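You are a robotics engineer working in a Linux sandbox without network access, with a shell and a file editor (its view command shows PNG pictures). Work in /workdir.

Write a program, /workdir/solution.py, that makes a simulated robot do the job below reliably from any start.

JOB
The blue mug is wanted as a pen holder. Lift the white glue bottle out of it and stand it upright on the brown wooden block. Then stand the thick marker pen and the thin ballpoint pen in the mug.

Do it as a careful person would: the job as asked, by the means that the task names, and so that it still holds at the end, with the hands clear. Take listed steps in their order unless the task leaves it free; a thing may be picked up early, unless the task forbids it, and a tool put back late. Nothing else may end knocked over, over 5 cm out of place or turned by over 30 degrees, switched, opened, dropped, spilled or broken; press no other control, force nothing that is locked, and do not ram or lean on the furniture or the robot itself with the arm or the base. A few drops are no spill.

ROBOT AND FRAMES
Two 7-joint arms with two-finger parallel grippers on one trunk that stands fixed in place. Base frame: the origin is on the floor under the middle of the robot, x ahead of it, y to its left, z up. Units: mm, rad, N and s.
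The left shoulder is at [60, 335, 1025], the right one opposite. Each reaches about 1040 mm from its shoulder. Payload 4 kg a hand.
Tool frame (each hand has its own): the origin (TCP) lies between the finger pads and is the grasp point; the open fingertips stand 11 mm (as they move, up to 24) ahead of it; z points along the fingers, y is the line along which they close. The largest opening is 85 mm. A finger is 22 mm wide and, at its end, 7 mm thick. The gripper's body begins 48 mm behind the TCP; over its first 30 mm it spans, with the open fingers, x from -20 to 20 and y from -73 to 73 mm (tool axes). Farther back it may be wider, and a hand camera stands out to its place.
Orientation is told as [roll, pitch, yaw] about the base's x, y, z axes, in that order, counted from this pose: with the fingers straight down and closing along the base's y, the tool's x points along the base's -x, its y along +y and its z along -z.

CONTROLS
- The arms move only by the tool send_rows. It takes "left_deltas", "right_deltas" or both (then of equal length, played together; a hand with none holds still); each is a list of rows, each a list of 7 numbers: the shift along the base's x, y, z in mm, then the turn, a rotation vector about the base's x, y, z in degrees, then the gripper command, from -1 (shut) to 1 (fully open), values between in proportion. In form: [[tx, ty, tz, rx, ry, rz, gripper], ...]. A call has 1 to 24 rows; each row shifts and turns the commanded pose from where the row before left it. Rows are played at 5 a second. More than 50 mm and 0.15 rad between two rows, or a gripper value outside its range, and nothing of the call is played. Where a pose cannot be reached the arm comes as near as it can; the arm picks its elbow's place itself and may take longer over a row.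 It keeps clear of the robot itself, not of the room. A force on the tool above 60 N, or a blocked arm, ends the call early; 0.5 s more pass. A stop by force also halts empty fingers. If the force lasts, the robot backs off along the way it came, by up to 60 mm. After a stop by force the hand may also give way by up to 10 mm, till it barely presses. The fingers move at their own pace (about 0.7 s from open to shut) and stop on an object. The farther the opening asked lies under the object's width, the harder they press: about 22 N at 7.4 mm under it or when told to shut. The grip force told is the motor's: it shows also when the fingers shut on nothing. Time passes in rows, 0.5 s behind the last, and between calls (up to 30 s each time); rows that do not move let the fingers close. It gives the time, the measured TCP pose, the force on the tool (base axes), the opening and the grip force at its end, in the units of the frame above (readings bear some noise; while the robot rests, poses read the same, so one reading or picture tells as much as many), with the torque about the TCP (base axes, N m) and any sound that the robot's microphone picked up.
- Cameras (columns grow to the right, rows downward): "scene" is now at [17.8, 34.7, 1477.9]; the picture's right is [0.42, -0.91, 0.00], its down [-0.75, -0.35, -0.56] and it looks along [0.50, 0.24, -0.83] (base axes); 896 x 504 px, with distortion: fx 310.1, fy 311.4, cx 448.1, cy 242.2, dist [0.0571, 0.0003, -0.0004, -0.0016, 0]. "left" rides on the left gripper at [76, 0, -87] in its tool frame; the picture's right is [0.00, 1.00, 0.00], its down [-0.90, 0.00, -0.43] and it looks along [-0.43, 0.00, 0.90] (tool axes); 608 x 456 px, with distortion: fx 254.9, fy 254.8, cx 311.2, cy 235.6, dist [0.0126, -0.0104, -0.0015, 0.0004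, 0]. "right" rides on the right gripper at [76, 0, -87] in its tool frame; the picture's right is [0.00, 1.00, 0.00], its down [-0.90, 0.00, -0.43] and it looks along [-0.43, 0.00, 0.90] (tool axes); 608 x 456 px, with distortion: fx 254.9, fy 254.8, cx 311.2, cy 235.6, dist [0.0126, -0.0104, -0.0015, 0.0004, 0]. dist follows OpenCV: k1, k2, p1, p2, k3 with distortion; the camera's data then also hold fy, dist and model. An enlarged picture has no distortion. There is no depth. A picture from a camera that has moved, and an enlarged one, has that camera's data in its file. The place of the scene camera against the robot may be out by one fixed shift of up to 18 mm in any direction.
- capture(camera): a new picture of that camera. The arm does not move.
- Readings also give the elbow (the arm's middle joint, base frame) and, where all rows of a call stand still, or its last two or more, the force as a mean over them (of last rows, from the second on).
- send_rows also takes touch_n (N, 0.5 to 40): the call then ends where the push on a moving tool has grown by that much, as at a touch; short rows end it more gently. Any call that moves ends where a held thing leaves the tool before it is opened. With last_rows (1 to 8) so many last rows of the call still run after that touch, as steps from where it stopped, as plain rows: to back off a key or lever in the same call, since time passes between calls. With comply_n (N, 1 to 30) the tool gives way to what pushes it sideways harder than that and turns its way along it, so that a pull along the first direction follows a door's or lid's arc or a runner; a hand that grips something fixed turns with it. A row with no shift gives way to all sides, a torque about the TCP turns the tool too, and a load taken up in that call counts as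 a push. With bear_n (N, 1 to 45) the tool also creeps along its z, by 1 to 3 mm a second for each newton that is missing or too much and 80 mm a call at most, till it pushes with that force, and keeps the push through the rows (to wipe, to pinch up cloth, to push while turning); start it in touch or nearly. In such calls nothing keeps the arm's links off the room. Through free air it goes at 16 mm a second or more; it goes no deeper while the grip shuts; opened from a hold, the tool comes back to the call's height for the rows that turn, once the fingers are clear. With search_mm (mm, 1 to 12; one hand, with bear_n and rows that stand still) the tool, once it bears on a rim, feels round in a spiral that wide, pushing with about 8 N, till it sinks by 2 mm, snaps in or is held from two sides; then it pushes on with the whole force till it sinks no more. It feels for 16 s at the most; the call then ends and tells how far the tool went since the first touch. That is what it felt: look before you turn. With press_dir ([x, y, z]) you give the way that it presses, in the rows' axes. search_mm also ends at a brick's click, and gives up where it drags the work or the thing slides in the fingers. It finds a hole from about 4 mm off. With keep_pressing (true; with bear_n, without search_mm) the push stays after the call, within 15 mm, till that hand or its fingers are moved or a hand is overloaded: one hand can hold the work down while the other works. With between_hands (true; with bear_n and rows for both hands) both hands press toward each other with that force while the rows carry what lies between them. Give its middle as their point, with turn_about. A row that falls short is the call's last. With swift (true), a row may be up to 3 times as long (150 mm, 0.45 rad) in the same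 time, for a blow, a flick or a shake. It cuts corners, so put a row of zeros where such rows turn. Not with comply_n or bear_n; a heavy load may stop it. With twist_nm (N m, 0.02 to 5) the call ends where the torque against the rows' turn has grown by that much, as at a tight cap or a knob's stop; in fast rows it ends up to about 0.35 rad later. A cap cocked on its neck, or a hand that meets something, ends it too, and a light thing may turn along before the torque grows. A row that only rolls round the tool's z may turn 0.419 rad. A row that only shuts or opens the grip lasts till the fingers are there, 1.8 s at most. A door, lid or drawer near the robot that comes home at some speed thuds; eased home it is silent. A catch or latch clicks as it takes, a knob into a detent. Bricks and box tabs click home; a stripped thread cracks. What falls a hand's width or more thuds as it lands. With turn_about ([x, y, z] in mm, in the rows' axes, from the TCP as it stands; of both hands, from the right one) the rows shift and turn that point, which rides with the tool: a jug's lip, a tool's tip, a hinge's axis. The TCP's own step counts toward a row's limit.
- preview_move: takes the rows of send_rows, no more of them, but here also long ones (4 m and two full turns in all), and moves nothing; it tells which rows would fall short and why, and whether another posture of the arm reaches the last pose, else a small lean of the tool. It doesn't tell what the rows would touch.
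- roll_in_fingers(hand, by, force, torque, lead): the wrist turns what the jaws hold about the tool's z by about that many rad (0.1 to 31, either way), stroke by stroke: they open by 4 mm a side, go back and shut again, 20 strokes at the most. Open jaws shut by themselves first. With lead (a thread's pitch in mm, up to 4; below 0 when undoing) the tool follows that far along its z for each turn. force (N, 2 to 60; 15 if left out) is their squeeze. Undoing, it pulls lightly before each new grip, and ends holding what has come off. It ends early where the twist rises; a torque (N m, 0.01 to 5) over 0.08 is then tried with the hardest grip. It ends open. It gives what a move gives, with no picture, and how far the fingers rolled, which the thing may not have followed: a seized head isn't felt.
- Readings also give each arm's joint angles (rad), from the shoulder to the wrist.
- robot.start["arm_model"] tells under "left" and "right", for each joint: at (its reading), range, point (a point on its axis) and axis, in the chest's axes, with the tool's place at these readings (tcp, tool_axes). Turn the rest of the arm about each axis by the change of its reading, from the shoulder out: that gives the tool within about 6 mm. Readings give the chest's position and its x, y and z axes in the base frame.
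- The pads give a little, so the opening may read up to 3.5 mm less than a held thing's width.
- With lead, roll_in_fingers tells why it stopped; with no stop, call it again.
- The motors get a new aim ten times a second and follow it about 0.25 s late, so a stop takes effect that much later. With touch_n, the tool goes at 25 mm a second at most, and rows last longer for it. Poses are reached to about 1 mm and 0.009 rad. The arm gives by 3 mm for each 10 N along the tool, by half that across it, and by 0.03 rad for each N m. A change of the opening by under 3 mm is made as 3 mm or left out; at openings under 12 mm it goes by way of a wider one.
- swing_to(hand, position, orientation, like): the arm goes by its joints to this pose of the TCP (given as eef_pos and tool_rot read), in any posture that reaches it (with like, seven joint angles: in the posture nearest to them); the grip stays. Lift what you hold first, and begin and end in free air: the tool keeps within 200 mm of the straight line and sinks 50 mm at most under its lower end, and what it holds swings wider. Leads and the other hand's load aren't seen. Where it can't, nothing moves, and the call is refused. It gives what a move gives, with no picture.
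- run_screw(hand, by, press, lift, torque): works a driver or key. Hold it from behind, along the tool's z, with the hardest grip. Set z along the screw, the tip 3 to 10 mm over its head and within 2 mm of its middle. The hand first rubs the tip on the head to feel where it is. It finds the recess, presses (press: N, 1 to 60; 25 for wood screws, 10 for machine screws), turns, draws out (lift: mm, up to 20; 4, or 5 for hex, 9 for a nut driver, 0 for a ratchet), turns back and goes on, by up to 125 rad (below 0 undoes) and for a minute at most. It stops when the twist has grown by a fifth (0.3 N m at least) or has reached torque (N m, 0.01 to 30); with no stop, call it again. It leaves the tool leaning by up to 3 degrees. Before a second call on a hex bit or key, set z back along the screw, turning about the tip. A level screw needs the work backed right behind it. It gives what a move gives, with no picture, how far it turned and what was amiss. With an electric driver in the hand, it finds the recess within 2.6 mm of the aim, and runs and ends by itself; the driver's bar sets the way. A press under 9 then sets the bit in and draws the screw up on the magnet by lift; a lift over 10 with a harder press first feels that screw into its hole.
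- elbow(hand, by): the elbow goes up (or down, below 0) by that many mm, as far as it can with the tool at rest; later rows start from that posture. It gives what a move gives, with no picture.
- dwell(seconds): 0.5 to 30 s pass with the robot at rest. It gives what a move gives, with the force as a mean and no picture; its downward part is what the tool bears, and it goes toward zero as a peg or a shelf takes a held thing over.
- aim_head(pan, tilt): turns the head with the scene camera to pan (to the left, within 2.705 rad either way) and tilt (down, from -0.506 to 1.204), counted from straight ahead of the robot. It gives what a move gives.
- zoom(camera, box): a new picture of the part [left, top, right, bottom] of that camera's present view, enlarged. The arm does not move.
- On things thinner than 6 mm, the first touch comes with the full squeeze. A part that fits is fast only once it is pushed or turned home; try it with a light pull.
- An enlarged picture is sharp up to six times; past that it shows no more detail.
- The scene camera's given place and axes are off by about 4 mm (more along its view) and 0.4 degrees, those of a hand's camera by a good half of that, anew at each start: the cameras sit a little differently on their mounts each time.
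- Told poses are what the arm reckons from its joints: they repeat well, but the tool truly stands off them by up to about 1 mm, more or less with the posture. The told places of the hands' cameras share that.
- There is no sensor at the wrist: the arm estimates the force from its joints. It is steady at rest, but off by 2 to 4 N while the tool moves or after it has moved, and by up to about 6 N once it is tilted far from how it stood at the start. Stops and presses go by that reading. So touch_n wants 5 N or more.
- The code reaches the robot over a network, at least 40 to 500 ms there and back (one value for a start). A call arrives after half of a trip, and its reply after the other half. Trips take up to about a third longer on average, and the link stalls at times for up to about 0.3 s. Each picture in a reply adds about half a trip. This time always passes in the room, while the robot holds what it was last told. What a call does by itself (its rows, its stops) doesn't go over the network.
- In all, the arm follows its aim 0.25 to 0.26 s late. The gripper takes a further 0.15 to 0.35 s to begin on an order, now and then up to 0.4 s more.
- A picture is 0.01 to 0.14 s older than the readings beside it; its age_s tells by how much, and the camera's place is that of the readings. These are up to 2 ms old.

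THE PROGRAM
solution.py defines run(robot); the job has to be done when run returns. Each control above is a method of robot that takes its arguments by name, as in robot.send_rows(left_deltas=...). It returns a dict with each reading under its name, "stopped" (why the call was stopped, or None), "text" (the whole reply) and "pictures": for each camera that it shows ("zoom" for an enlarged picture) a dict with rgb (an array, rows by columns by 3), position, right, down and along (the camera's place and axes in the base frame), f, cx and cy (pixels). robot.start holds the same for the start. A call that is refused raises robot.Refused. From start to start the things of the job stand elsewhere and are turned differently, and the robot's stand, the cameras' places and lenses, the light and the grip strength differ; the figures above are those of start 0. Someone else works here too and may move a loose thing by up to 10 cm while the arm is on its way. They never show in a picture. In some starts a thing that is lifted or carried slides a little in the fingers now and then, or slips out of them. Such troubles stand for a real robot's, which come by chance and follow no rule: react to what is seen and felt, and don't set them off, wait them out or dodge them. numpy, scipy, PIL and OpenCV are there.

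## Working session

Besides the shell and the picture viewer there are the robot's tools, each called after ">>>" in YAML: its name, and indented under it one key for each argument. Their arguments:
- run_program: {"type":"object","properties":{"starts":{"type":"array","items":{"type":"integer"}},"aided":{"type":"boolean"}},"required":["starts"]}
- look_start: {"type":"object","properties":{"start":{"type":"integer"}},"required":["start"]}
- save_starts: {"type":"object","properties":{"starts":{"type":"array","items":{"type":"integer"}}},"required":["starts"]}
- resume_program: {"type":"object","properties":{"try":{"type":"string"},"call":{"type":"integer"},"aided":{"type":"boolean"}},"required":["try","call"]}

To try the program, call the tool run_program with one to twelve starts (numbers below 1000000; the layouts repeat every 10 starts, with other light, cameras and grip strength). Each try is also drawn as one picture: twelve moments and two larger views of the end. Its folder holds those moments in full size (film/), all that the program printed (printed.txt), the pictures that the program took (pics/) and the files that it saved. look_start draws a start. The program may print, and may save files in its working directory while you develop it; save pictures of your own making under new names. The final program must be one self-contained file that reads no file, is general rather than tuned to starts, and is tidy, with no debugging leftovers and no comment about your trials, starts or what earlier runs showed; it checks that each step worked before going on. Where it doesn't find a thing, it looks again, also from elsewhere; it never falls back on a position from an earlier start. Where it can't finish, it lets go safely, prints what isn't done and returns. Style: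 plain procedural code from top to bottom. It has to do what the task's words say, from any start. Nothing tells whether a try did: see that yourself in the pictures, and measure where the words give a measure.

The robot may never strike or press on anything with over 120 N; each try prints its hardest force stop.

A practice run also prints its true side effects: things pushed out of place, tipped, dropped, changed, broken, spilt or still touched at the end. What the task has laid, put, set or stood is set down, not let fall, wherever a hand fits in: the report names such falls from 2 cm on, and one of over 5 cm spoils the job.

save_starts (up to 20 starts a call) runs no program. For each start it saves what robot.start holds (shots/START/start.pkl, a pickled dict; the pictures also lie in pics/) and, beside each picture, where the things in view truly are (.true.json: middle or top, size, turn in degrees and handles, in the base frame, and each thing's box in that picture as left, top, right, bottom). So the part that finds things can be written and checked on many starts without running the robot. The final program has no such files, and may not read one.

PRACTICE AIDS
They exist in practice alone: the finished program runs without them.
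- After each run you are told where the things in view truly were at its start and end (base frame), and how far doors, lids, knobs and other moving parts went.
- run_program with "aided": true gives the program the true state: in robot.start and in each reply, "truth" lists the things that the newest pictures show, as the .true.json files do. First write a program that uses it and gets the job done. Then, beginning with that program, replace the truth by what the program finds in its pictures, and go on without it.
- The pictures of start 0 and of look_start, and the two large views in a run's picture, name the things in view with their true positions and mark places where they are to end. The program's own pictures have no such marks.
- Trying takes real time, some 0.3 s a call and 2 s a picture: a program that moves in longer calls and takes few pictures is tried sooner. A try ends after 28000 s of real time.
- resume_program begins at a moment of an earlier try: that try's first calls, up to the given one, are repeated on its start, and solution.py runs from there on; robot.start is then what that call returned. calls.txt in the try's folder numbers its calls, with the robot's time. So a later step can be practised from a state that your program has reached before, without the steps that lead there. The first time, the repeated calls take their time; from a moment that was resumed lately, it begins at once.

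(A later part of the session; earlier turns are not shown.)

```bash
cd /workdir && bash dev/ev.sh 040_start142 040_start165 | head -90
```

```text
== 040_start142
  plan left cost1.23 goal[811,70,920,-4,0,50] ('left',15,50) 
  plan left cost0.63 goal[904,102,938,-11,0,50]  [4.2 0.  0.  0.  0.  0. ]
   t71 l n24 [906,102,938,-11,0,50] w29.3 q[0.6,1.0,0.7,1.0,-1.0,0.5,0.5] touch
   SWING elbow left [-0.2,0.2,0.5,2.0,-1.1,1.3,2.1] None
LOOK7 bot m0.74 s1.7 @[916,98,877] y91 e90 d[-2,-1,3]
  plan left cost2.89 goal[666,-191,793,-72,0,45] ('left',-1,-45,-15,20) 
   t116 l n24 [666,-191,789,-71,0,45] w40.3 q[0.4,1.1,-0.2,1.1,-0.9,0.4,1.6] touch
  NO PLAN
  plan left cost1.30 goal[774,330,791,45,0,45]  [ 52.8   0.   90.  -80.  250.    0. ]
   t151 l n24 [774,331,791,45,0,45] w16.8 q[-0.1,1.2,-0.7,1.3,-1.4,-1.2,1.1] touch
   SWING elbow left [-1.2,1.5,-2.4,2.0,-2.0,-1.3,3.1] None
   SWING swing_to left [-0.9,0.2,-0.2,2.0,-1.0,1.2,2.1] None
  plan left cost1.20 goal[702,257,793,-135,0,-36] ('left',1,36,0,20) 
   t201 l n24 [700,257,790,-134,0,-36] w37.9 q[0.5,0.9,0.2,1.5,0.8,0.6,1.3] touch
   t206 l n4 [700,256,817,-134,0,-36] w0.0 q[0.5,0.9,0.2,1.5,0.8,0.7,1.4] STOP stopped in row 4 (left hand): the held thing left the tool; the commanded p
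The marker has left the fingers.
   SWING elbow left [-0.9,0.2,-0.2,2.0,-1.0,1.2,2.1] None
LOOK15 mar m0.59 s1.7 @[741,299,775] y-136 e0 d[1,-1,1]
   t247 l n24 [699,258,790,-135,0,-36] w37.9 q[0.5,0.9,0.2,1.5,0.8,0.6,1.3] touch
  plan left cost1.40 goal[827,73,902,-13,-5,44]  [ 6.9 -4.6  5.5  5.4 -5.5  0.2]
   t257 l n24 [714,237,844,-126,-1,-27] w0.0 q[0.3,0.9,-0.0,1.2,0.6,1.0,1.6] STOP stopped in row 5 (left hand): the held thing left the tool; the commanded p
The marker has left the fingers.
  NO PLAN
   SWING elbow left [-1.0,0.2,-0.3,2.0,-1.0,1.2,2.1] None
LOOK19 mar m0.61 s1.7 @[743,291,775] y-131 e0 d[3,1,1]
  plan left cost1.22 goal[703,246,793,-131,0,-36] ('left',1,36,0,20) 
   t297 l n24 [702,244,790,-131,0,-36] w37.9 q[0.4,1.0,0.1,1.4,0.9,0.8,1.2] touch
  plan left cost1.38 goal[827,69,906,-11,-3,43]  [ 8.6 -2.5  8.   3.4 -4.9 -0.3]
   SWING elbow left [-1.3,0.3,-0.8,2.0,-0.9,1.0,2.0] None
LOOK25 mar m0.72 s0.9 @[836,69,840] y0 e71 d[-3,2,1]
  plan right cost1.74 goal[715,-48,792,75,0,45] ('right',-1,-45,-15,20) 
   t379 r n24 [717,-50,789,75,0,45] w31.9 q[-0.2,1.2,-0.7,1.2,-0.2,0.6,1.5] touch
  NO PLAN
  plan right cost1.43 goal[818,-103,796,-22,0,48]  [-44.    0.   86.6 -50.5 -63.5   0. ]
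   t412 r n24 [817,-103,791,-22,0,48] w8.9 q[0.5,1.2,0.0,1.1,-1.9,-0.7,1.3] touch
   SWING elbow right [-1.2,1.5,-2.4,2.0,-2.0,-1.3,3.1] None
   SWING swing_to right [-0.8,0.2,-0.2,2.0,-1.0,1.2,2.1] None
LOOK30 bal m0.64 s2.4 @[781,-89,770] y158 e0 d[1,-1,1]
  plan right cost1.24 goal[729,-68,793,158,0,-36] ('right',1,36,0,20) 
LOOK31 bot m0.77 s1.8 @[918,98,875] y-98 e90 d[0,-1,1]
LOOK32 bal m0.56 s1.4 @[843,-60,770] y158 e0 d[5,-2,1]
  plan right cost2.61 goal[790,-40,793,173,0,-36] ('right',1,36,15,20) 
   t488 r n24 [784,-38,791,172,0,-36] w31.7 q[0.5,1.1,-0.0,1.1,0.8,0.6,1.9] touch
LOOK35 bal held m-0.74 s0.8 @[840,-45,795] y172 e-0 d[0,8,1]
  plan right cost4.57 goal[811,38,898,40,3,49]  [ 12.7   2.9   5.   -3.8 -19.4   8.5]
   SWING elbow right [-1.1,0.2,-0.5,2.0,-1.0,1.1,2.0] None
LOOK39 mar m0.73 s1.0 @[831,81,839] y43 e67 d[-3,0,0] | bal m0.38 s0.6 @[835,67,827] y23 e61 d[-2,0,0]
Done: the glue bottle stands on the block,and both pens stand in the mug.
real 538 cpu 121
== 040_start165
  plan right cost0.85 goal[803,65,924,28,0,50] ('right',0,50) 
LOOK2 mug m0.91 s1.5 @[822,70,766] y-92 e90 d[1,-1,1] | bot m0.74 s1.6 @[819,70,860] y99 e90 d[-1,0,1]
   t39 r n8 [810,66,971,28,0,50] w8.8 q[0.5,0.9,0.1,1.1,-0.3,0.3,0.2] STOP stopped in row 7 (right hand): the held thing left the tool; the commanded
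The bottle has slid down and hangs by its nozzle.
The bottle is not held well enough to be carried.
   t41 r n24 [810,66,966,28,0,50] w8.5 q[0.5,0.9,0.1,1.1,-0.3,0.3,0.2] touch
   SWING elbow right [-1.0,0.2,-0.4,2.0,-1.0,1.1,2.0] None
   t72 r n8 [812,66,955,28,0,50] w15.0 q[0.5,0.9,0.1,1.1,-0.2,0.3,0.2] STOP stopped in row 5 (right hand): the held thing left the tool; the commanded
The bottle has slid down and hangs by its nozzle.
The bottle is not held well enough to be carried.
   t74 r n24 [812,66,948,28,0,50] w15.0 q[0.5,0.9,0.1,1.1,-0.2,0.3,0.2] touch
   SWING elbow right [-1.1,0.2,-0.5,2.0,-1.0,1.1,2.0] None
  plan right cost1.66 goal[878,-122,934,-15,0,50]  [-29.2   0.    0.    0.    0.    0. ]
   t122 r n24 [878,-120,937,-15,0,50] w29.2 q[0.7,1.1,0.8,1.0,-0.2,0.5,-0.6] touch
   SWING elbow right [-1.0,0.2,-0.4,2.0,-1.0,1.2,2.0] None
  plan left cost2.05 goal[616,-92,790,-94,0,45] ('left',-1,-45,15,20) 
   t158 l n24 [616,-91,789,-93,0,45] w40.1 q[-0.0,1.2,-0.8,1.2,-0.1,0.6,1.5] touch
  NO PLAN
  plan left cost1.32 goal[778,335,790,45,0,46]  [ 52.8   0.   90.  -80.  250.    0. ]
   t186 l n24 [777,334,789,45,0,46] w16.7 q[0.1,1.1,-0.3,1.3,-1.7,-0.9,1.1] touch
   SWING elbow left [-1.2,1.5,-2.4,2.0,-2.0,-1.3,3.1] None
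   SWING swing_to left [-0.9,0.2,-0.2,2.0,-1.0,1.2,2.1] None
LOOK15 mar m0.57 s2.5 @[747,304,775] y-135 e0 d[3,1,1]
  plan left cost1.21 goal[705,262,793,-135,0,-36] ('left',1,36,0,20) 
   t230 l n24 [700,258,788,-134,0,-36] w38.4 q[0.5,0.9,0.2,1.5,0.8,0.6,1.3] touch
  plan left cost1.46 goal[826,84,899,-19,-1,45]  [-0.6 -0.8  4.8  7.4  7.6  0.6]
   SWING elbow left [-1.1,0.2,-0.5,2.0,-1.0,1.1,2.0] None
LOOK21 mar m0.74 s1.2 @[827,55,837] y-108 e66 d[3,3,0]
  plan right cost1.74 goal[717,-47,791,75,0,45] ('right',-1,-45,-15,20) 
   t301 r n24 [718,-48,789,74,0,45] w32.3 q[-0.2,1.2,-0.6,1.2,-0.4,0.6,1.6] touch
  NO PLAN
  plan right cost1.57 goal[752,250,803,58,0,52]  [ 19.9   0.   83.1 -78.5 166.8   0. ]
  plan right cost1.71 goal[777,-123,800,-36,0,60]  [-58.4   0.   83.5 -80.  -69.3   0. ]
   t358 r n9 [779,-127,788,-36,0,60] w8.8 q[1.1,1.7,1.7,1.2,-1.0,0.8,-0.9] touch
   SWING elbow right [-0.0,0.2,0.8,2.0,-1.1,1.4,2.2] None
LOOK28 bal m0.66 s1.9 @[751,-107,769] y144 e0 d[3,-2,0]
  plan right cost1.26 goal[705,-74,792,144,0,-36] ('right',1,36,0,20) 
   t398 r n24 [706,-74,790,144,0,-36] w29.2 q[1.0,1.2,0.7,1.2,-0.1,0.7,1.9] touch
  plan right cost3.88 goal[786,77,896,32,-8,46]  [  3.3  -7.9   5.8 -17.8  -2.2   8.5]
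```

>>> run_program:
  starts: [180,181,182,183,184,185,186,187,188,189,195,196]

```text
start 180: the program ran to its end; ended at 441 s after 232 calls; force stops 0; side effects: none; picture: runs/041_start180/film.png
truly, at the start (base frame, mm): glue bottle middle [770.0, 120.0, 859.0], turned -90.0 degrees; burnishing block middle [834.0, -59.0, 776.0], turned -85.0 degrees; marker pen middle [594.0, -38.0, 774.0], turned -115.0 degrees; mug middle [770.0, 102.0, 812.0], turned -90.0 degrees; ballpoint pen middle [670.0, -40.0, 769.0], turned -90.0 degrees; scrubbing brush middle [707.0, -210.0, 802.0], turned 0.0 degrees
truly, at the end (base frame, mm): glue bottle middle [836.0, -57.0, 874.0], turned -96.0 degrees; burnishing block middle [834.0, -59.0, 776.0], turned -85.0 degrees; marker pen middle [788.0, 128.0, 839.0], turned 18.0 degrees; mug middle [770.0, 103.0, 812.0], turned -90.0 degrees; ballpoint pen middle [779.0, 112.0, 826.0], turned 166.0 degrees; scrubbing brush middle [707.0, -210.0, 802.0], turned 0.0 degrees
truly, parts that move: desk lamp switch slides from 0 (shut) to 2 (open) mm: -0 at the start, -0 to -0 on the way, -0 at the end
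The marker has left the fingers.
The marker has left the fingers.
Done: the glue bottle stands on the block, and both pens stand in the mug.
real 650 cpu 124

start 181: the program ran to its end; ended at 516 s after 252 calls; force stops 0; side effects: none; picture: runs/041_start181/film.png
truly, at the start (base frame, mm): glue bottle middle [820.0, 120.0, 859.0], turned -90.0 degrees; burnishing block middle [866.0, -79.0, 776.0], turned -21.0 degrees; marker pen middle [677.0, 226.0, 774.0], turned -153.0 degrees; mug middle [820.0, 102.0, 812.0], turned -90.0 degrees; ballpoint pen middle [720.0, -40.0, 769.0], turned -90.0 degrees; scrubbing brush middle [757.0, -210.0, 802.0], turned 0.0 degrees
truly, at the end (base frame, mm): glue bottle middle [866.0, -79.0, 874.0], turned -61.0 degrees; burnishing block middle [866.0, -79.0, 776.0], turned -21.0 degrees; marker pen middle [839.0, 125.0, 839.0], turned 5.0 degrees; mug middle [820.0, 102.0, 812.0], turned -90.0 degrees; ballpoint pen middle [839.0, 107.0, 829.0], turned -160.0 degrees; scrubbing brush middle [757.0, -210.0, 802.0], turned 0.0 degrees
truly, parts that move: desk lamp switch slides from 0 (shut) to 2 (open) mm: -0 at the start, -0 to -0 on the way, -0 at the end
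The bottle has left the fingers.
The bottle is not held well enough to be carried.
The bottle is not held well enough to be carried.
Done: the glue bottle stands on the block, and both pens stand in the mug.
real 640 cpu 116

start 182: the program ran to its end; ended at 266 s after 150 calls; force stops 0; side effects: none; picture: runs/041_start182/film.png
truly, at the start (base frame, mm): glue bottle middle [820.0, 70.0, 859.0], turned -90.0 degrees; burnishing block middle [917.0, 100.0, 776.0], turned -85.0 degrees; marker pen middle [641.0, -152.0, 774.0], turned 123.0 degrees; mug middle [820.0, 52.0, 812.0], turned -90.0 degrees; ballpoint pen middle [720.0, -90.0, 769.0], turned -90.0 degrees
truly, at the end (base frame, mm): glue bottle middle [913.0, 100.0, 874.0], turned -83.0 degrees; burnishing block middle [917.0, 100.0, 776.0], turned -85.0 degrees; marker pen middle [822.0, 63.0, 839.0], turned 40.0 degrees; mug middle [820.0, 51.0, 812.0], turned -90.0 degrees; ballpoint pen middle [835.0, 71.0, 823.0], turned 110.0 degrees; scrubbing brush middle [757.0, -260.0, 802.0], turned 0.0 degrees
Done: the glue bottle stands on the block, and both pens stand in the mug.
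real 503 cpu 86

start 183: the program ran to its end; ended at 362 s after 164 calls; force stops 0; side effects: none; picture: runs/041_start183/film.png
truly, at the start (base frame, mm): glue bottle middle [720.0, 70.0, 859.0], turned -90.0 degrees; burnishing block middle [715.0, -96.0, 776.0], turned -92.0 degrees; marker pen middle [561.0, -74.0, 774.0], turned 60.0 degrees; mug middle [720.0, 52.0, 812.0], turned -90.0 degrees; ballpoint pen middle [620.0, -90.0, 769.0], turned -90.0 degrees
truly, at the end (base frame, mm): glue bottle middle [717.0, -97.0, 874.0], turned -101.0 degrees; burnishing block middle [715.0, -96.0, 776.0], turned -92.0 degrees; marker pen middle [739.0, 64.0, 839.0], turned -9.0 degrees; mug middle [720.0, 52.0, 812.0], turned -90.0 degrees; ballpoint pen middle [722.0, 75.0, 822.0], turned -170.0 degrees; scrubbing brush middle [657.0, -260.0, 802.0], turned 0.0 degrees; belt blank middle [690.0, 456.0, 737.0], its own corners [[1100.0, 463.0, 770.0], [486.0, 473.0, 771.0], [466.0, 453.0, 489.0], [1010.0, 433.0, 773.0]], 100% lying open; belt blank middle [703.0, 433.0, 733.0], its own corners [[1125.0, 423.0, 761.0], [496.0, 471.0, 765.0], [486.0, 376.0, 491.0], [1036.0, 398.0, 769.0]], 100% lying open; belt blank middle [687.0, 447.0, 726.0], its own corners [[1102.0, 452.0, 761.0], [476.0, 438.0, 618.0], [482.0, 370.0, 459.0], [1015.0, 421.0, 772.0]], 100% lying open; belt blank middle [702.0, 460.0, 734.0], its own corners [[1127.0, 455.0, 762.0], [471.0, 423.0, 489.0], [470.0, 405.0, 494.0], [1035.0, 434.0, 770.0]], 100% lying open; belt blank middle [723.0, 438.0, 731.0], its own corners [[1180.0, 431.0, 761.0], [491.0, 474.0, 764.0], [484.0, 380.0, 473.0], [1119.0, 413.0, 766.0]], 100% lying open; belt blank middle [703.0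, 432.0, 718.0], its own corners [[1143.0, 408.0, 761.0], [492.0, 462.0, 761.0], [488.0, 434.0, 418.0], [1083.0, 389.0, 761.0]], 100% lying open; belt blank middle [692.0, 498.0, 717.0], its own corners [[1063.0, 488.0, 772.0], [424.0, 524.0, 695.0], [422.0, 495.0, 389.0], [1152.0, 460.0, 766.0]], 100% lying open; belt blank middle [670.0, 447.0, 692.0], its own corners [[1093.0, 437.0, 769.0], [452.0, 493.0, 588.0], [455.0, 462.0, 319.0], [761.0, 398.0, 766.0]], 100% lying open; belt blank middle [721.0, 471.0, 730.0], its own corners [[1180.0, 467.0, 761.0], [470.0, 444.0, 463.0], [470.0, 426.0, 466.0], [1029.0, 449.0, 770.0]], 100% lying open
Done: the glue bottle stands on the block, and both pens stand in the mug.
real 533 cpu 85

start 184: the program ran to its end; ended at 281 s after 126 calls; force stops 0; side effects: none; picture: runs/041_start184/film.png
truly, at the start (base frame, mm): glue bottle middle [720.0, 20.0, 859.0], turned -90.0 degrees; burnishing block middle [748.0, -173.0, 776.0], turned 145.0 degrees; marker pen middle [566.0, 81.0, 774.0], turned 114.0 degrees; mug middle [720.0, 2.0, 812.0], turned -90.0 degrees; ballpoint pen middle [620.0, -140.0, 769.0], turned -90.0 degrees; scrubbing brush middle [657.0, -310.0, 802.0], turned 0.0 degrees
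truly, at the end (base frame, mm): glue bottle middle [749.0, -172.0, 874.0], turned -83.0 degrees; burnishing block middle [748.0, -173.0, 776.0], turned 145.0 degrees; marker pen middle [727.0, 39.0, 838.0], turned -121.0 degrees; mug middle [720.0, 2.0, 812.0], turned -90.0 degrees; ballpoint pen middle [739.0, 5.0, 830.0], turned 133.0 degrees; scrubbing brush middle [657.0, -310.0, 802.0], turned 0.0 degrees; belt blank middle [690.0, 406.0, 737.0], its own corners [[1100.0, 414.0, 770.0], [486.0, 424.0, 771.0], [466.0, 403.0, 489.0], [1010.0, 383.0, 773.0]], 100% lying open; belt blank middle [687.0, 397.0, 726.0], its own corners [[1102.0, 402.0, 761.0], [476.0, 388.0, 618.0], [482.0, 320.0, 459.0], [1015.0, 371.0, 772.0]], 100% lying open; belt blank middle [702.0, 410.0, 734.0], its own corners [[1127.0, 405.0, 762.0], [471.0, 373.0, 489.0], [470.0, 355.0, 494.0], [1035.0, 384.0, 770.0]], 100% lying open; belt blank middle [703.0, 383.0, 733.0], its own corners [[1125.0, 373.0, 761.0], [496.0, 421.0, 765.0], [486.0, 326.0, 491.0], [1036.0, 348.0, 769.0]], 100% lying open; belt blank middle [692.0, 448.0, 717.0], its own corners [[1063.0, 439.0, 772.0], [424.0, 474.0, 695.0], [422.0, 445.0, 389.0], [1152.0, 410.0, 766.0]], 100% lying open; belt blank middle [723.0, 389.0, 731.0], its own corners [[1180.0, 382.0, 761.0], [491.0, 424.0, 764.0], [484.0, 330.0, 473.0], [1119.0, 363.0, 766.0]], 100% lying open; belt blank middle [701.0, 457.0, 718.0], its own corners [[1164.0, 472.0, 768.0], [425.0, 475.0, 404.0], [425.0, 457.0, 403.0], [983.0, 432.0, 770.0]], 100% lying open; belt blank middle [692.0, 434.0, 718.0], its own corners [[707.0, 456.0, 766.0], [465.0, 437.0, 540.0], [470.0, 406.0, 410.0], [1044.0, 409.0, 770.0]], 100% lying open; belt blank middle [670.0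, 397.0, 692.0], its own corners [[1093.0, 387.0, 769.0], [452.0, 443.0, 588.0], [455.0, 412.0, 319.0], [761.0, 348.0, 766.0]], 100% lying open; belt blank middle [703.0, 382.0, 718.0], its own corners [[1143.0, 358.0, 761.0], [492.0, 412.0, 761.0], [488.0, 384.0, 418.0], [1083.0, 340.0, 761.0]], 100% lying open
truly, parts that move: desk lamp switch slides from 0 (shut) to 2 (open) mm: -0 at the start, -0 to -0 on the way, -0 at the end
Done: the glue bottle stands on the block, and both pens stand in the mug.
real 447 cpu 64

start 185: the program ran to its end; ended at 241 s after 129 calls; force stops 0; side effects: none; picture: runs/041_start185/film.png
truly, at the start (base frame, mm): glue bottle middle [820.0, 70.0, 859.0], turned -90.0 degrees; burnishing block middle [887.0, -125.0, 776.0], turned 177.0 degrees; marker pen middle [634.0, -50.0, 774.0], turned 72.0 degrees; mug middle [820.0, 52.0, 812.0], turned -90.0 degrees; ballpoint pen middle [720.0, -90.0, 769.0], turned -90.0 degrees
truly, at the end (base frame, mm): glue bottle middle [890.0, -127.0, 874.0], turned -131.0 degrees; burnishing block middle [887.0, -125.0, 776.0], turned 177.0 degrees; marker pen middle [835.0, 86.0, 839.0], turned -130.0 degrees; mug middle [820.0, 52.0, 812.0], turned -90.0 degrees; ballpoint pen middle [829.0, 64.0, 822.0], turned -142.0 degrees; scrubbing brush middle [757.0, -260.0, 802.0], turned 0.0 degrees
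truly, parts that move: desk lamp switch slides from 0 (shut) to 2 (open) mm: -0 at the start, -0 to -0 on the way, -0 at the end
Done: the glue bottle stands on the block, and both pens stand in the mug.
real 442 cpu 69

start 186: the program ran to its end; ended at 307 s after 144 calls; force stops 0; side effects: none; picture: runs/041_start186/film.png
truly, at the start (base frame, mm): glue bottle middle [770.0, 20.0, 859.0], turned -90.0 degrees; burnishing block middle [894.0, -84.0, 776.0], turned 98.0 degrees; marker pen middle [585.0, 33.0, 774.0], turned -83.0 degrees; mug middle [770.0, 2.0, 812.0], turned -90.0 degrees; ballpoint pen middle [670.0, -140.0, 769.0], turned -90.0 degrees
truly, at the end (base frame, mm): glue bottle middle [895.0, -83.0, 874.0], turned -93.0 degrees; burnishing block middle [894.0, -84.0, 776.0], turned 98.0 degrees; marker pen middle [786.0, 8.0, 839.0], turned 133.0 degrees; mug middle [770.0, 3.0, 812.0], turned -90.0 degrees; ballpoint pen middle [772.0, 24.0, 822.0], turned -171.0 degrees; scrubbing brush middle [707.0, -310.0, 802.0], turned 0.0 degrees; belt blank middle [740.0, 406.0, 737.0], its own corners [[1150.0, 414.0, 770.0], [536.0, 424.0, 771.0], [516.0, 403.0, 489.0], [1060.0, 383.0, 773.0]], 100% lying open; belt blank middle [737.0, 397.0, 726.0], its own corners [[1152.0, 402.0, 761.0], [526.0, 388.0, 618.0], [532.0, 320.0, 459.0], [1065.0, 371.0, 772.0]], 100% lying open
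truly, parts that move: desk lamp switch slides from 0 (shut) to 2 (open) mm: -0 at the start, -0 to -0 on the way, -0 at the end; kitchen scale tare button slides from 0 (shut) to 2 (open) mm: -0 at the start, -0 to -0 on the way, -0 at the end
Done: the glue bottle stands on the block, and both pens stand in the mug.
real 490 cpu 76

start 187: the program ran to its end; ended at 266 s after 132 calls; force stops 0; side effects: none; picture: runs/041_start187/film.png
truly, at the start (base frame, mm): glue bottle middle [770.0, 20.0, 859.0], turned -90.0 degrees; burnishing block middle [832.0, -177.0, 776.0], turned 155.0 degrees; marker pen middle [631.0, 42.0, 774.0], turned -123.0 degrees; mug middle [770.0, 2.0, 812.0], turned -90.0 degrees; ballpoint pen middle [670.0, -140.0, 769.0], turned -90.0 degrees; scrubbing brush middle [707.0, -310.0, 802.0], turned 0.0 degrees
truly, at the end (base frame, mm): glue bottle middle [833.0, -176.0, 874.0], turned -134.0 degrees; burnishing block middle [832.0, -177.0, 776.0], turned 155.0 degrees; marker pen middle [791.0, 13.0, 840.0], turned 3.0 degrees; mug middle [770.0, 2.0, 812.0], turned -90.0 degrees; ballpoint pen middle [786.0, 31.0, 828.0], turned 174.0 degrees; scrubbing brush middle [707.0, -310.0, 802.0], turned 0.0 degrees; belt blank middle [740.0, 406.0, 737.0], its own corners [[1150.0, 413.0, 770.0], [536.0, 423.0, 771.0], [516.0, 403.0, 489.0], [1060.0, 383.0, 773.0]], 100% lying open; belt blank middle [737.0, 397.0, 726.0], its own corners [[1152.0, 402.0, 761.0], [526.0, 388.0, 618.0], [532.0, 320.0, 459.0], [1065.0, 371.0, 772.0]], 100% lying open
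truly, parts that move: desk lamp switch slides from 0 (shut) to 2 (open) mm: -0 at the start, -0 to -0 on the way, -0 at the end
Done: the glue bottle stands on the block, and both pens stand in the mug.
real 456 cpu 71

start 188: the program ran to its end; ended at 258 s after 128 calls; force stops 0; side effects: none; picture: runs/041_start188/film.png
truly, at the start (base frame, mm): glue bottle middle [820.0, 120.0, 859.0], turned -90.0 degrees; burnishing block middle [918.0, -76.0, 776.0], turned 91.0 degrees; marker pen middle [652.0, 195.0, 774.0], turned 74.0 degrees; mug middle [820.0, 102.0, 812.0], turned -90.0 degrees; ballpoint pen middle [720.0, -40.0, 769.0], turned -90.0 degrees; scrubbing brush middle [757.0, -210.0, 802.0], turned 0.0 degrees
truly, at the end (base frame, mm): glue bottle middle [915.0, -74.0, 874.0], turned -90.0 degrees; burnishing block middle [918.0, -76.0, 776.0], turned 91.0 degrees; marker pen middle [842.0, 118.0, 840.0], turned 157.0 degrees; mug middle [820.0, 102.0, 812.0], turned -90.0 degrees; ballpoint pen middle [827.0, 106.0, 826.0], turned 158.0 degrees; scrubbing brush middle [757.0, -210.0, 802.0], turned 0.0 degrees
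truly, parts that move: desk lamp switch slides from 0 (shut) to 2 (open) mm: -0 at the start, -0 to -0 on the way, -0 at the end
Done: the glue bottle stands on the block, and both pens stand in the mug.
real 448 cpu 69

start 189: the program ran to its end; ended at 405 s after 203 calls; force stops 0; side effects: none; picture: runs/041_start189/film.png
truly, at the start (base frame, mm): glue bottle middle [770.0, 70.0, 859.0], turned -90.0 degrees; burnishing block middle [852.0, -129.0, 776.0], turned 46.0 degrees; marker pen middle [681.0, 182.0, 774.0], turned 1.0 degrees; mug middle [770.0, 52.0, 812.0], turned -90.0 degrees; ballpoint pen middle [670.0, -90.0, 769.0], turned -90.0 degrees; scrubbing brush middle [707.0, -260.0, 802.0], turned 0.0 degrees
truly, at the end (base frame, mm): glue bottle middle [853.0, -127.0, 874.0], turned -110.0 degrees; burnishing block middle [852.0, -129.0, 776.0], turned 46.0 degrees; marker pen middle [786.0, 82.0, 839.0], turned -129.0 degrees; mug middle [770.0, 52.0, 812.0], turned -90.0 degrees; ballpoint pen middle [770.0, 67.0, 821.0], turned 145.0 degrees; scrubbing brush middle [707.0, -260.0, 802.0], turned 0.0 degrees
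truly, parts that move: desk lamp switch slides from 0 (shut) to 2 (open) mm: -0 at the start, -0 to -0 on the way, -0 at the end
The marker has left the fingers.
The marker has left the fingers.
Done: the glue bottle stands on the block, and both pens stand in the mug.
real 568 cpu 94

start 195: the program ran to its end; ended at 253 s after 134 calls; force stops 0; side effects: none; picture: runs/041_start195/film.png
truly, at the start (base frame, mm): glue bottle middle [820.0, 70.0, 859.0], turned -90.0 degrees; burnishing block middle [887.0, -125.0, 776.0], turned 177.0 degrees; marker pen middle [634.0, -50.0, 774.0], turned 72.0 degrees; mug middle [820.0, 52.0, 812.0], turned -90.0 degrees; ballpoint pen middle [720.0, -90.0, 769.0], turned -90.0 degrees; scrubbing brush middle [757.0, -260.0, 802.0], turned 0.0 degrees
truly, at the end (base frame, mm): glue bottle middle [891.0, -124.0, 874.0], turned -131.0 degrees; burnishing block middle [887.0, -125.0, 776.0], turned 177.0 degrees; marker pen middle [837.0, 83.0, 839.0], turned -127.0 degrees; mug middle [820.0, 52.0, 812.0], turned -90.0 degrees; ballpoint pen middle [821.0, 90.0, 829.0], turned -141.0 degrees; scrubbing brush middle [757.0, -260.0, 802.0], turned 0.0 degrees
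truly, parts that move: desk lamp switch slides from 0 (shut) to 2 (open) mm: -0 at the start, -0 to -0 on the way, -0 at the end
Done: the glue bottle stands on the block, and both pens stand in the mug.
real 432 cpu 67

start 196: the program ran to its end; ended at 258 s after 129 calls; force stops 0; side effects: none; picture: runs/041_start196/film.png
truly, at the start (base frame, mm): glue bottle middle [770.0, 20.0, 859.0], turned -90.0 degrees; burnishing block middle [894.0, -84.0, 776.0], turned 97.0 degrees; marker pen middle [585.0, 33.0, 774.0], turned -84.0 degrees; mug middle [770.0, 2.0, 812.0], turned -90.0 degrees; ballpoint pen middle [670.0, -140.0, 769.0], turned -90.0 degrees
truly, at the end (base frame, mm): glue bottle middle [895.0, -84.0, 874.0], turned -95.0 degrees; burnishing block middle [894.0, -84.0, 776.0], turned 97.0 degrees; marker pen middle [790.0, 19.0, 839.0], turned -177.0 degrees; mug middle [770.0, 2.0, 812.0], turned -90.0 degrees; ballpoint pen middle [769.0, 12.0, 822.0], turned 155.0 degrees; scrubbing brush middle [707.0, -310.0, 802.0], turned 0.0 degrees; belt blank middle [740.0, 406.0, 737.0], its own corners [[1150.0, 413.0, 770.0], [536.0, 423.0, 771.0], [516.0, 403.0, 489.0], [1060.0, 383.0, 773.0]], 100% lying open; belt blank middle [737.0, 397.0, 726.0], its own corners [[1152.0, 402.0, 761.0], [526.0, 388.0, 618.0], [532.0, 320.0, 459.0], [1065.0, 371.0, 772.0]], 100% lying open
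truly, parts that move: desk lamp switch slides from 0 (shut) to 2 (open) mm: -0 at the start, -0 to -0 on the way, -0 at the end; kitchen scale tare button slides from 0 (shut) to 2 (open) mm: -0 at the start, -0 to -0 on the way, -0 at the end
Done: the glue bottle stands on the block, and both pens stand in the mug.
real 462 cpu 72
```

```bash
cd /workdir && bash dev/ev.sh 041_start180 041_start181 041_start183 | cut -c1-170
```

```text
== 041_start180
  plan left cost0.70 goal[768,121,917,-17,0,40] ('left',0,40) 
  plan left cost0.89 goal[831,-56,934,-23,0,40]  [3.9 0.  0.  0.  0.  0. ]
   t60 l n24 [831,-55,935,-23,0,41] w29.2 q[0.6,1.0,0.3,0.8,-0.3,0.6,0.1] touch
   SWING elbow left [-0.9,0.2,-0.2,2.0,-1.0,1.2,2.1] None
  plan left cost2.59 goal[621,18,789,80,0,-42] ('left',-1,42,15,20) 
   t106 l n24 [621,18,789,80,0,-42] w40.0 q[0.1,1.1,-0.1,1.2,-0.8,1.0,-1.1] touch
  plan left cost1.34 goal[773,136,901,-9,-5,41]  [ 7.7 -5.1  7.1 -0.1  1.  -1.6]
   t115 l n24 [650,39,846,70,-1,-27] w0.0 q[0.3,1.0,0.1,0.9,-0.6,1.3,-1.3] STOP stopped in row 6 (left hand): the held thing left the tool; the commanded p
The marker has left the fingers.
  NO PLAN
   SWING elbow left [-0.9,0.2,-0.2,2.0,-1.0,1.2,2.1] None
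LOOK10 mar m0.66 s2.7 @[626,-20,774] y-107 e0
  plan left cost1.34 goal[613,-63,790,-107,0,45] ('left',1,-45,0,20) 
   t156 l n24 [613,-60,789,-107,0,45] w38.1 q[0.1,1.2,-0.6,1.0,-0.3,1.0,1.8] touch
  NO PLAN
  plan left cost1.31 goal[739,257,793,43,0,47]  [ 57.6   0.   88.3 -73.8 179.7   0. ]
   t198 l n24 [738,256,791,43,0,47] w20.4 q[0.2,1.1,-0.4,1.4,-1.6,-1.0,0.9] touch
   SWING elbow left [-1.2,1.5,-2.4,2.0,-2.0,-1.3,3.1] None
   SWING swing_to left [-0.8,0.2,-0.2,2.0,-1.0,1.2,2.1] None
  plan left cost1.15 goal[666,186,792,-135,0,-36] ('left',-1,36,0,20) 
   t251 l n24 [665,185,790,-134,0,-36] w38.1 q[0.6,0.9,0.1,1.5,0.8,0.7,1.2] touch
  plan left cost1.54 goal[775,118,902,3,0,44]  [19.8  0.4  8.   0.8 -5.2  1.7]
   t263 l n24 [711,158,912,-91,0,2] w0.0 q[0.2,1.0,-0.2,0.6,0.1,1.5,1.3] STOP stopped in row 18 (left hand): the held thing left the tool; the commanded
The marker has left the fingers.
  NO PLAN
   SWING elbow left [-1.0,0.2,-0.3,2.0,-1.0,1.2,2.1] None
LOOK20 mar m0.68 s2.6 @[708,137,774] y84 e0
  plan left cost1.93 goal[714,196,792,84,0,-36] ('left',1,36,0,20) 
   t299 l n24 [712,198,790,84,0,-36] w38.1 q[-0.0,1.2,0.1,0.8,-0.7,1.3,-1.1] touch
  plan left cost1.54 goal[770,128,901,13,-2,46]  [29.1 -1.8  8.1  0.2  2.2 -0.6]
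   SWING elbow left [-1.1,0.2,-0.4,2.0,-1.0,1.1,2.0] None
LOOK27 mar m0.65 s1.6 @[786,131,839] y17 e73
  plan left cost1.30 goal[670,19,792,90,0,-36] ('left',-1,36,0,20) 
   t386 l n24 [671,18,791,90,0,-36] w28.7 q[0.2,1.1,-0.1,1.1,-0.7,0.9,-1.3] touch
  plan left cost4.83 goal[742,129,898,-59,2,49]  [-41.6   2.4   5.3 -18.9  -3.9   8.2]
   SWING elbow left [-1.3,0.2,-0.8,2.0,-0.9,1.1,2.0] None
LOOK34 bal m0.60 s1.1 @[777,114,826] y169 e-62
Done: the glue bottle stands on the block,and both pens stand in the mug.
real 650 cpu 124
== 041_start181
  plan left cost1.30 goal[813,129,921,-46,0,50] ('left',-30,50) 
   t42 l n8 [814,131,980,-46,0,50] w0.0 q[-0.1,0.8,-0.2,1.2,-0.8,0.6,1.3] STOP stopped in row 8 (left hand): the held thing left the tool; the commanded p
The bottle has left the fingers.
   SWING elbow left [-0.8,0.2,-0.2,2.0,-1.0,1.2,2.1] None
LOOK3 bot m0.77 s2.2 @[821,122,861] y109 e90
The bottle is not held well enough to be carried.
   t80 l n24 [813,130,939,-45,0,50] w28.8 q[-0.1,0.9,-0.3,1.2,-0.8,0.5,1.4] touch
   SWING elbow left [-0.9,0.2,-0.3,2.0,-1.0,1.2,2.1] None
The bottle is not held well enough to be carried.
   t121 l n24 [813,130,943,-46,0,50] w28.8 q[-0.1,0.9,-0.4,1.2,-0.7,0.5,1.3] touch
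   SWING elbow left [-1.0,0.2,-0.4,2.0,-1.0,1.1,2.0] None
  plan left cost1.49 goal[857,-77,939,-16,0,49]  [11.1  0.   0.   0.   0.   0. ]
   t174 l n24 [858,-76,938,-16,0,49] w29.2 q[0.7,1.1,0.6,0.8,-0.4,0.5,-0.1] touch
   SWING elbow left [-0.7,0.2,-0.1,2.0,-1.1,1.2,2.1] None
  plan left cost1.48 goal[625,199,792,-152,0,-36] ('left',1,36,0,20) 
   t220 l n24 [624,200,790,-153,0,-36] w38.0 q[0.7,0.8,0.4,1.8,1.0,0.3,1.2] touch
  plan left cost1.51 goal[824,133,900,-6,-4,45]  [ 9.9 -3.9  9.3 -1.4  3.1 -1.2]
   SWING elbow left [-1.2,0.2,-0.6,2.0,-1.0,1.1,2.0] None
LOOK20 mar m0.61 s1.6 @[842,127,840] y10 e80
  plan left cost1.85 goal[719,17,792,91,0,-36] ('left',-1,36,0,20) 
   t311 l n24 [722,19,790,90,0,-36] w29.2 q[0.2,1.2,-0.1,0.8,-0.6,1.1,-1.5] touch
   SWING elbow left [-0.9,0.2,-0.3,2.0,-1.0,1.2,2.0] None
LOOK23 mar m0.66 s1.5 @[838,128,839] y-3 e72 | bal m0.74 s2.6 @[775,41,769] y-89 e0
  plan left cost4.71 goal[771,-2,791,-59,0,45] ('left',1,-45,30,20) 
   t368 l n24 [771,0,789,-60,0,45] w35.6 q[-0.0,1.2,-0.5,1.1,-0.3,0.4,1.3] touch
  NO PLAN
  plan left cost1.31 goal[748,162,790,-60,0,45]  [-52.8   0.   90.  -80.  250.    0. ]
   t406 l n24 [748,162,792,-60,0,45] w9.2 q[-0.4,1.2,-0.6,1.3,-0.3,0.5,1.5] touch
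   SWING elbow left [-1.2,0.2,-0.6,2.0,-1.0,1.1,2.0] None
  plan left cost1.26 goal[702,250,792,118,0,-36] ('left',-1,36,0,20) 
   t452 l n24 [704,249,790,117,0,-36] w28.8 q[-0.2,1.0,-0.0,1.4,-0.9,0.8,-1.2] touch
  plan left cost3.74 goal[811,99,893,11,1,50]  [ 27.7   0.8   4.1   2.  -19.1   4.7]
   SWING elbow left [-0.8,0.2,-0.1,2.0,-1.1,1.2,2.1] None
LOOK36 bal m0.67 s1.0 @[838,109,830] y-155 e-74
Done: the glue bottle stands on the block,and both pens stand in the mug.
real 640 cpu 116
== 041_start183
  plan left cost0.66 goal[716,72,920,-22,0,40] ('left',0,40) 
  plan left cost0.54 goal[711,-91,935,-33,0,40]  [-0.  0.  0.  0.  0.  0.]
   t67 l n24 [711,-92,935,-33,0,40] w29.3 q[0.7,0.8,0.3,1.3,-0.5,0.4,0.4] touch
   SWING elbow left [-0.6,0.2,0.0,2.0,-1.1,1.2,2.1] None
  plan left cost1.31 goal[538,-113,790,-120,0,45] ('left',-1,-45,0,20) 
   t118 l n24 [538,-113,789,-121,0,45] w37.9 q[0.2,1.2,-0.4,1.0,-0.4,1.1,1.9] touch
  NO PLAN
  plan left cost1.33 goal[679,295,791,52,0,49]  [ 65.2   0.   89.3 -67.5 203.9   0. ]
   t154 l n24 [679,295,790,51,0,49] w16.8 q[-0.1,1.4,-1.1,1.6,-1.1,-1.7,0.8] touch
   SWING elbow left [-1.2,1.5,-2.4,2.0,-2.0,-1.3,3.1] None
   SWING swing_to left [-0.8,0.2,-0.2,2.0,-1.0,1.2,2.1] None
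  plan left cost1.98 goal[614,210,791,-129,0,-43] ('left',1,42,0,20) 
   t205 l n24 [612,212,789,-129,0,-43] w38.4 q[0.7,0.9,0.2,1.6,1.0,0.8,0.9] touch
  plan left cost1.27 goal[724,68,904,-10,0,34]  [12.   0.4  7.2  2.4 -1.2 -0.7]
   SWING elbow left [-1.1,0.2,-0.5,2.0,-1.0,1.1,2.0] None
LOOK17 mar m0.67 s1.6 @[739,67,839] y-15 e72
  plan left cost1.76 goal[620,-31,791,91,0,-42] ('left',-1,42,0,20) 
   t296 l n24 [621,-31,790,90,0,-42] w29.3 q[0.1,1.1,-0.3,1.3,-0.7,0.7,-1.3] touch
  plan left cost4.68 goal[687,80,899,20,-4,43]  [ 42.2  -3.9   4.8 -20.7   5.2   8.5]
   SWING elbow left [-1.2,0.2,-0.7,2.0,-1.0,1.1,2.0] None
LOOK24 bal m0.58 s0.9 @[725,78,824] y-178 e-57
Done: the glue bottle stands on the block,and both pens stand in the mug.
real 533 cpu 85
```

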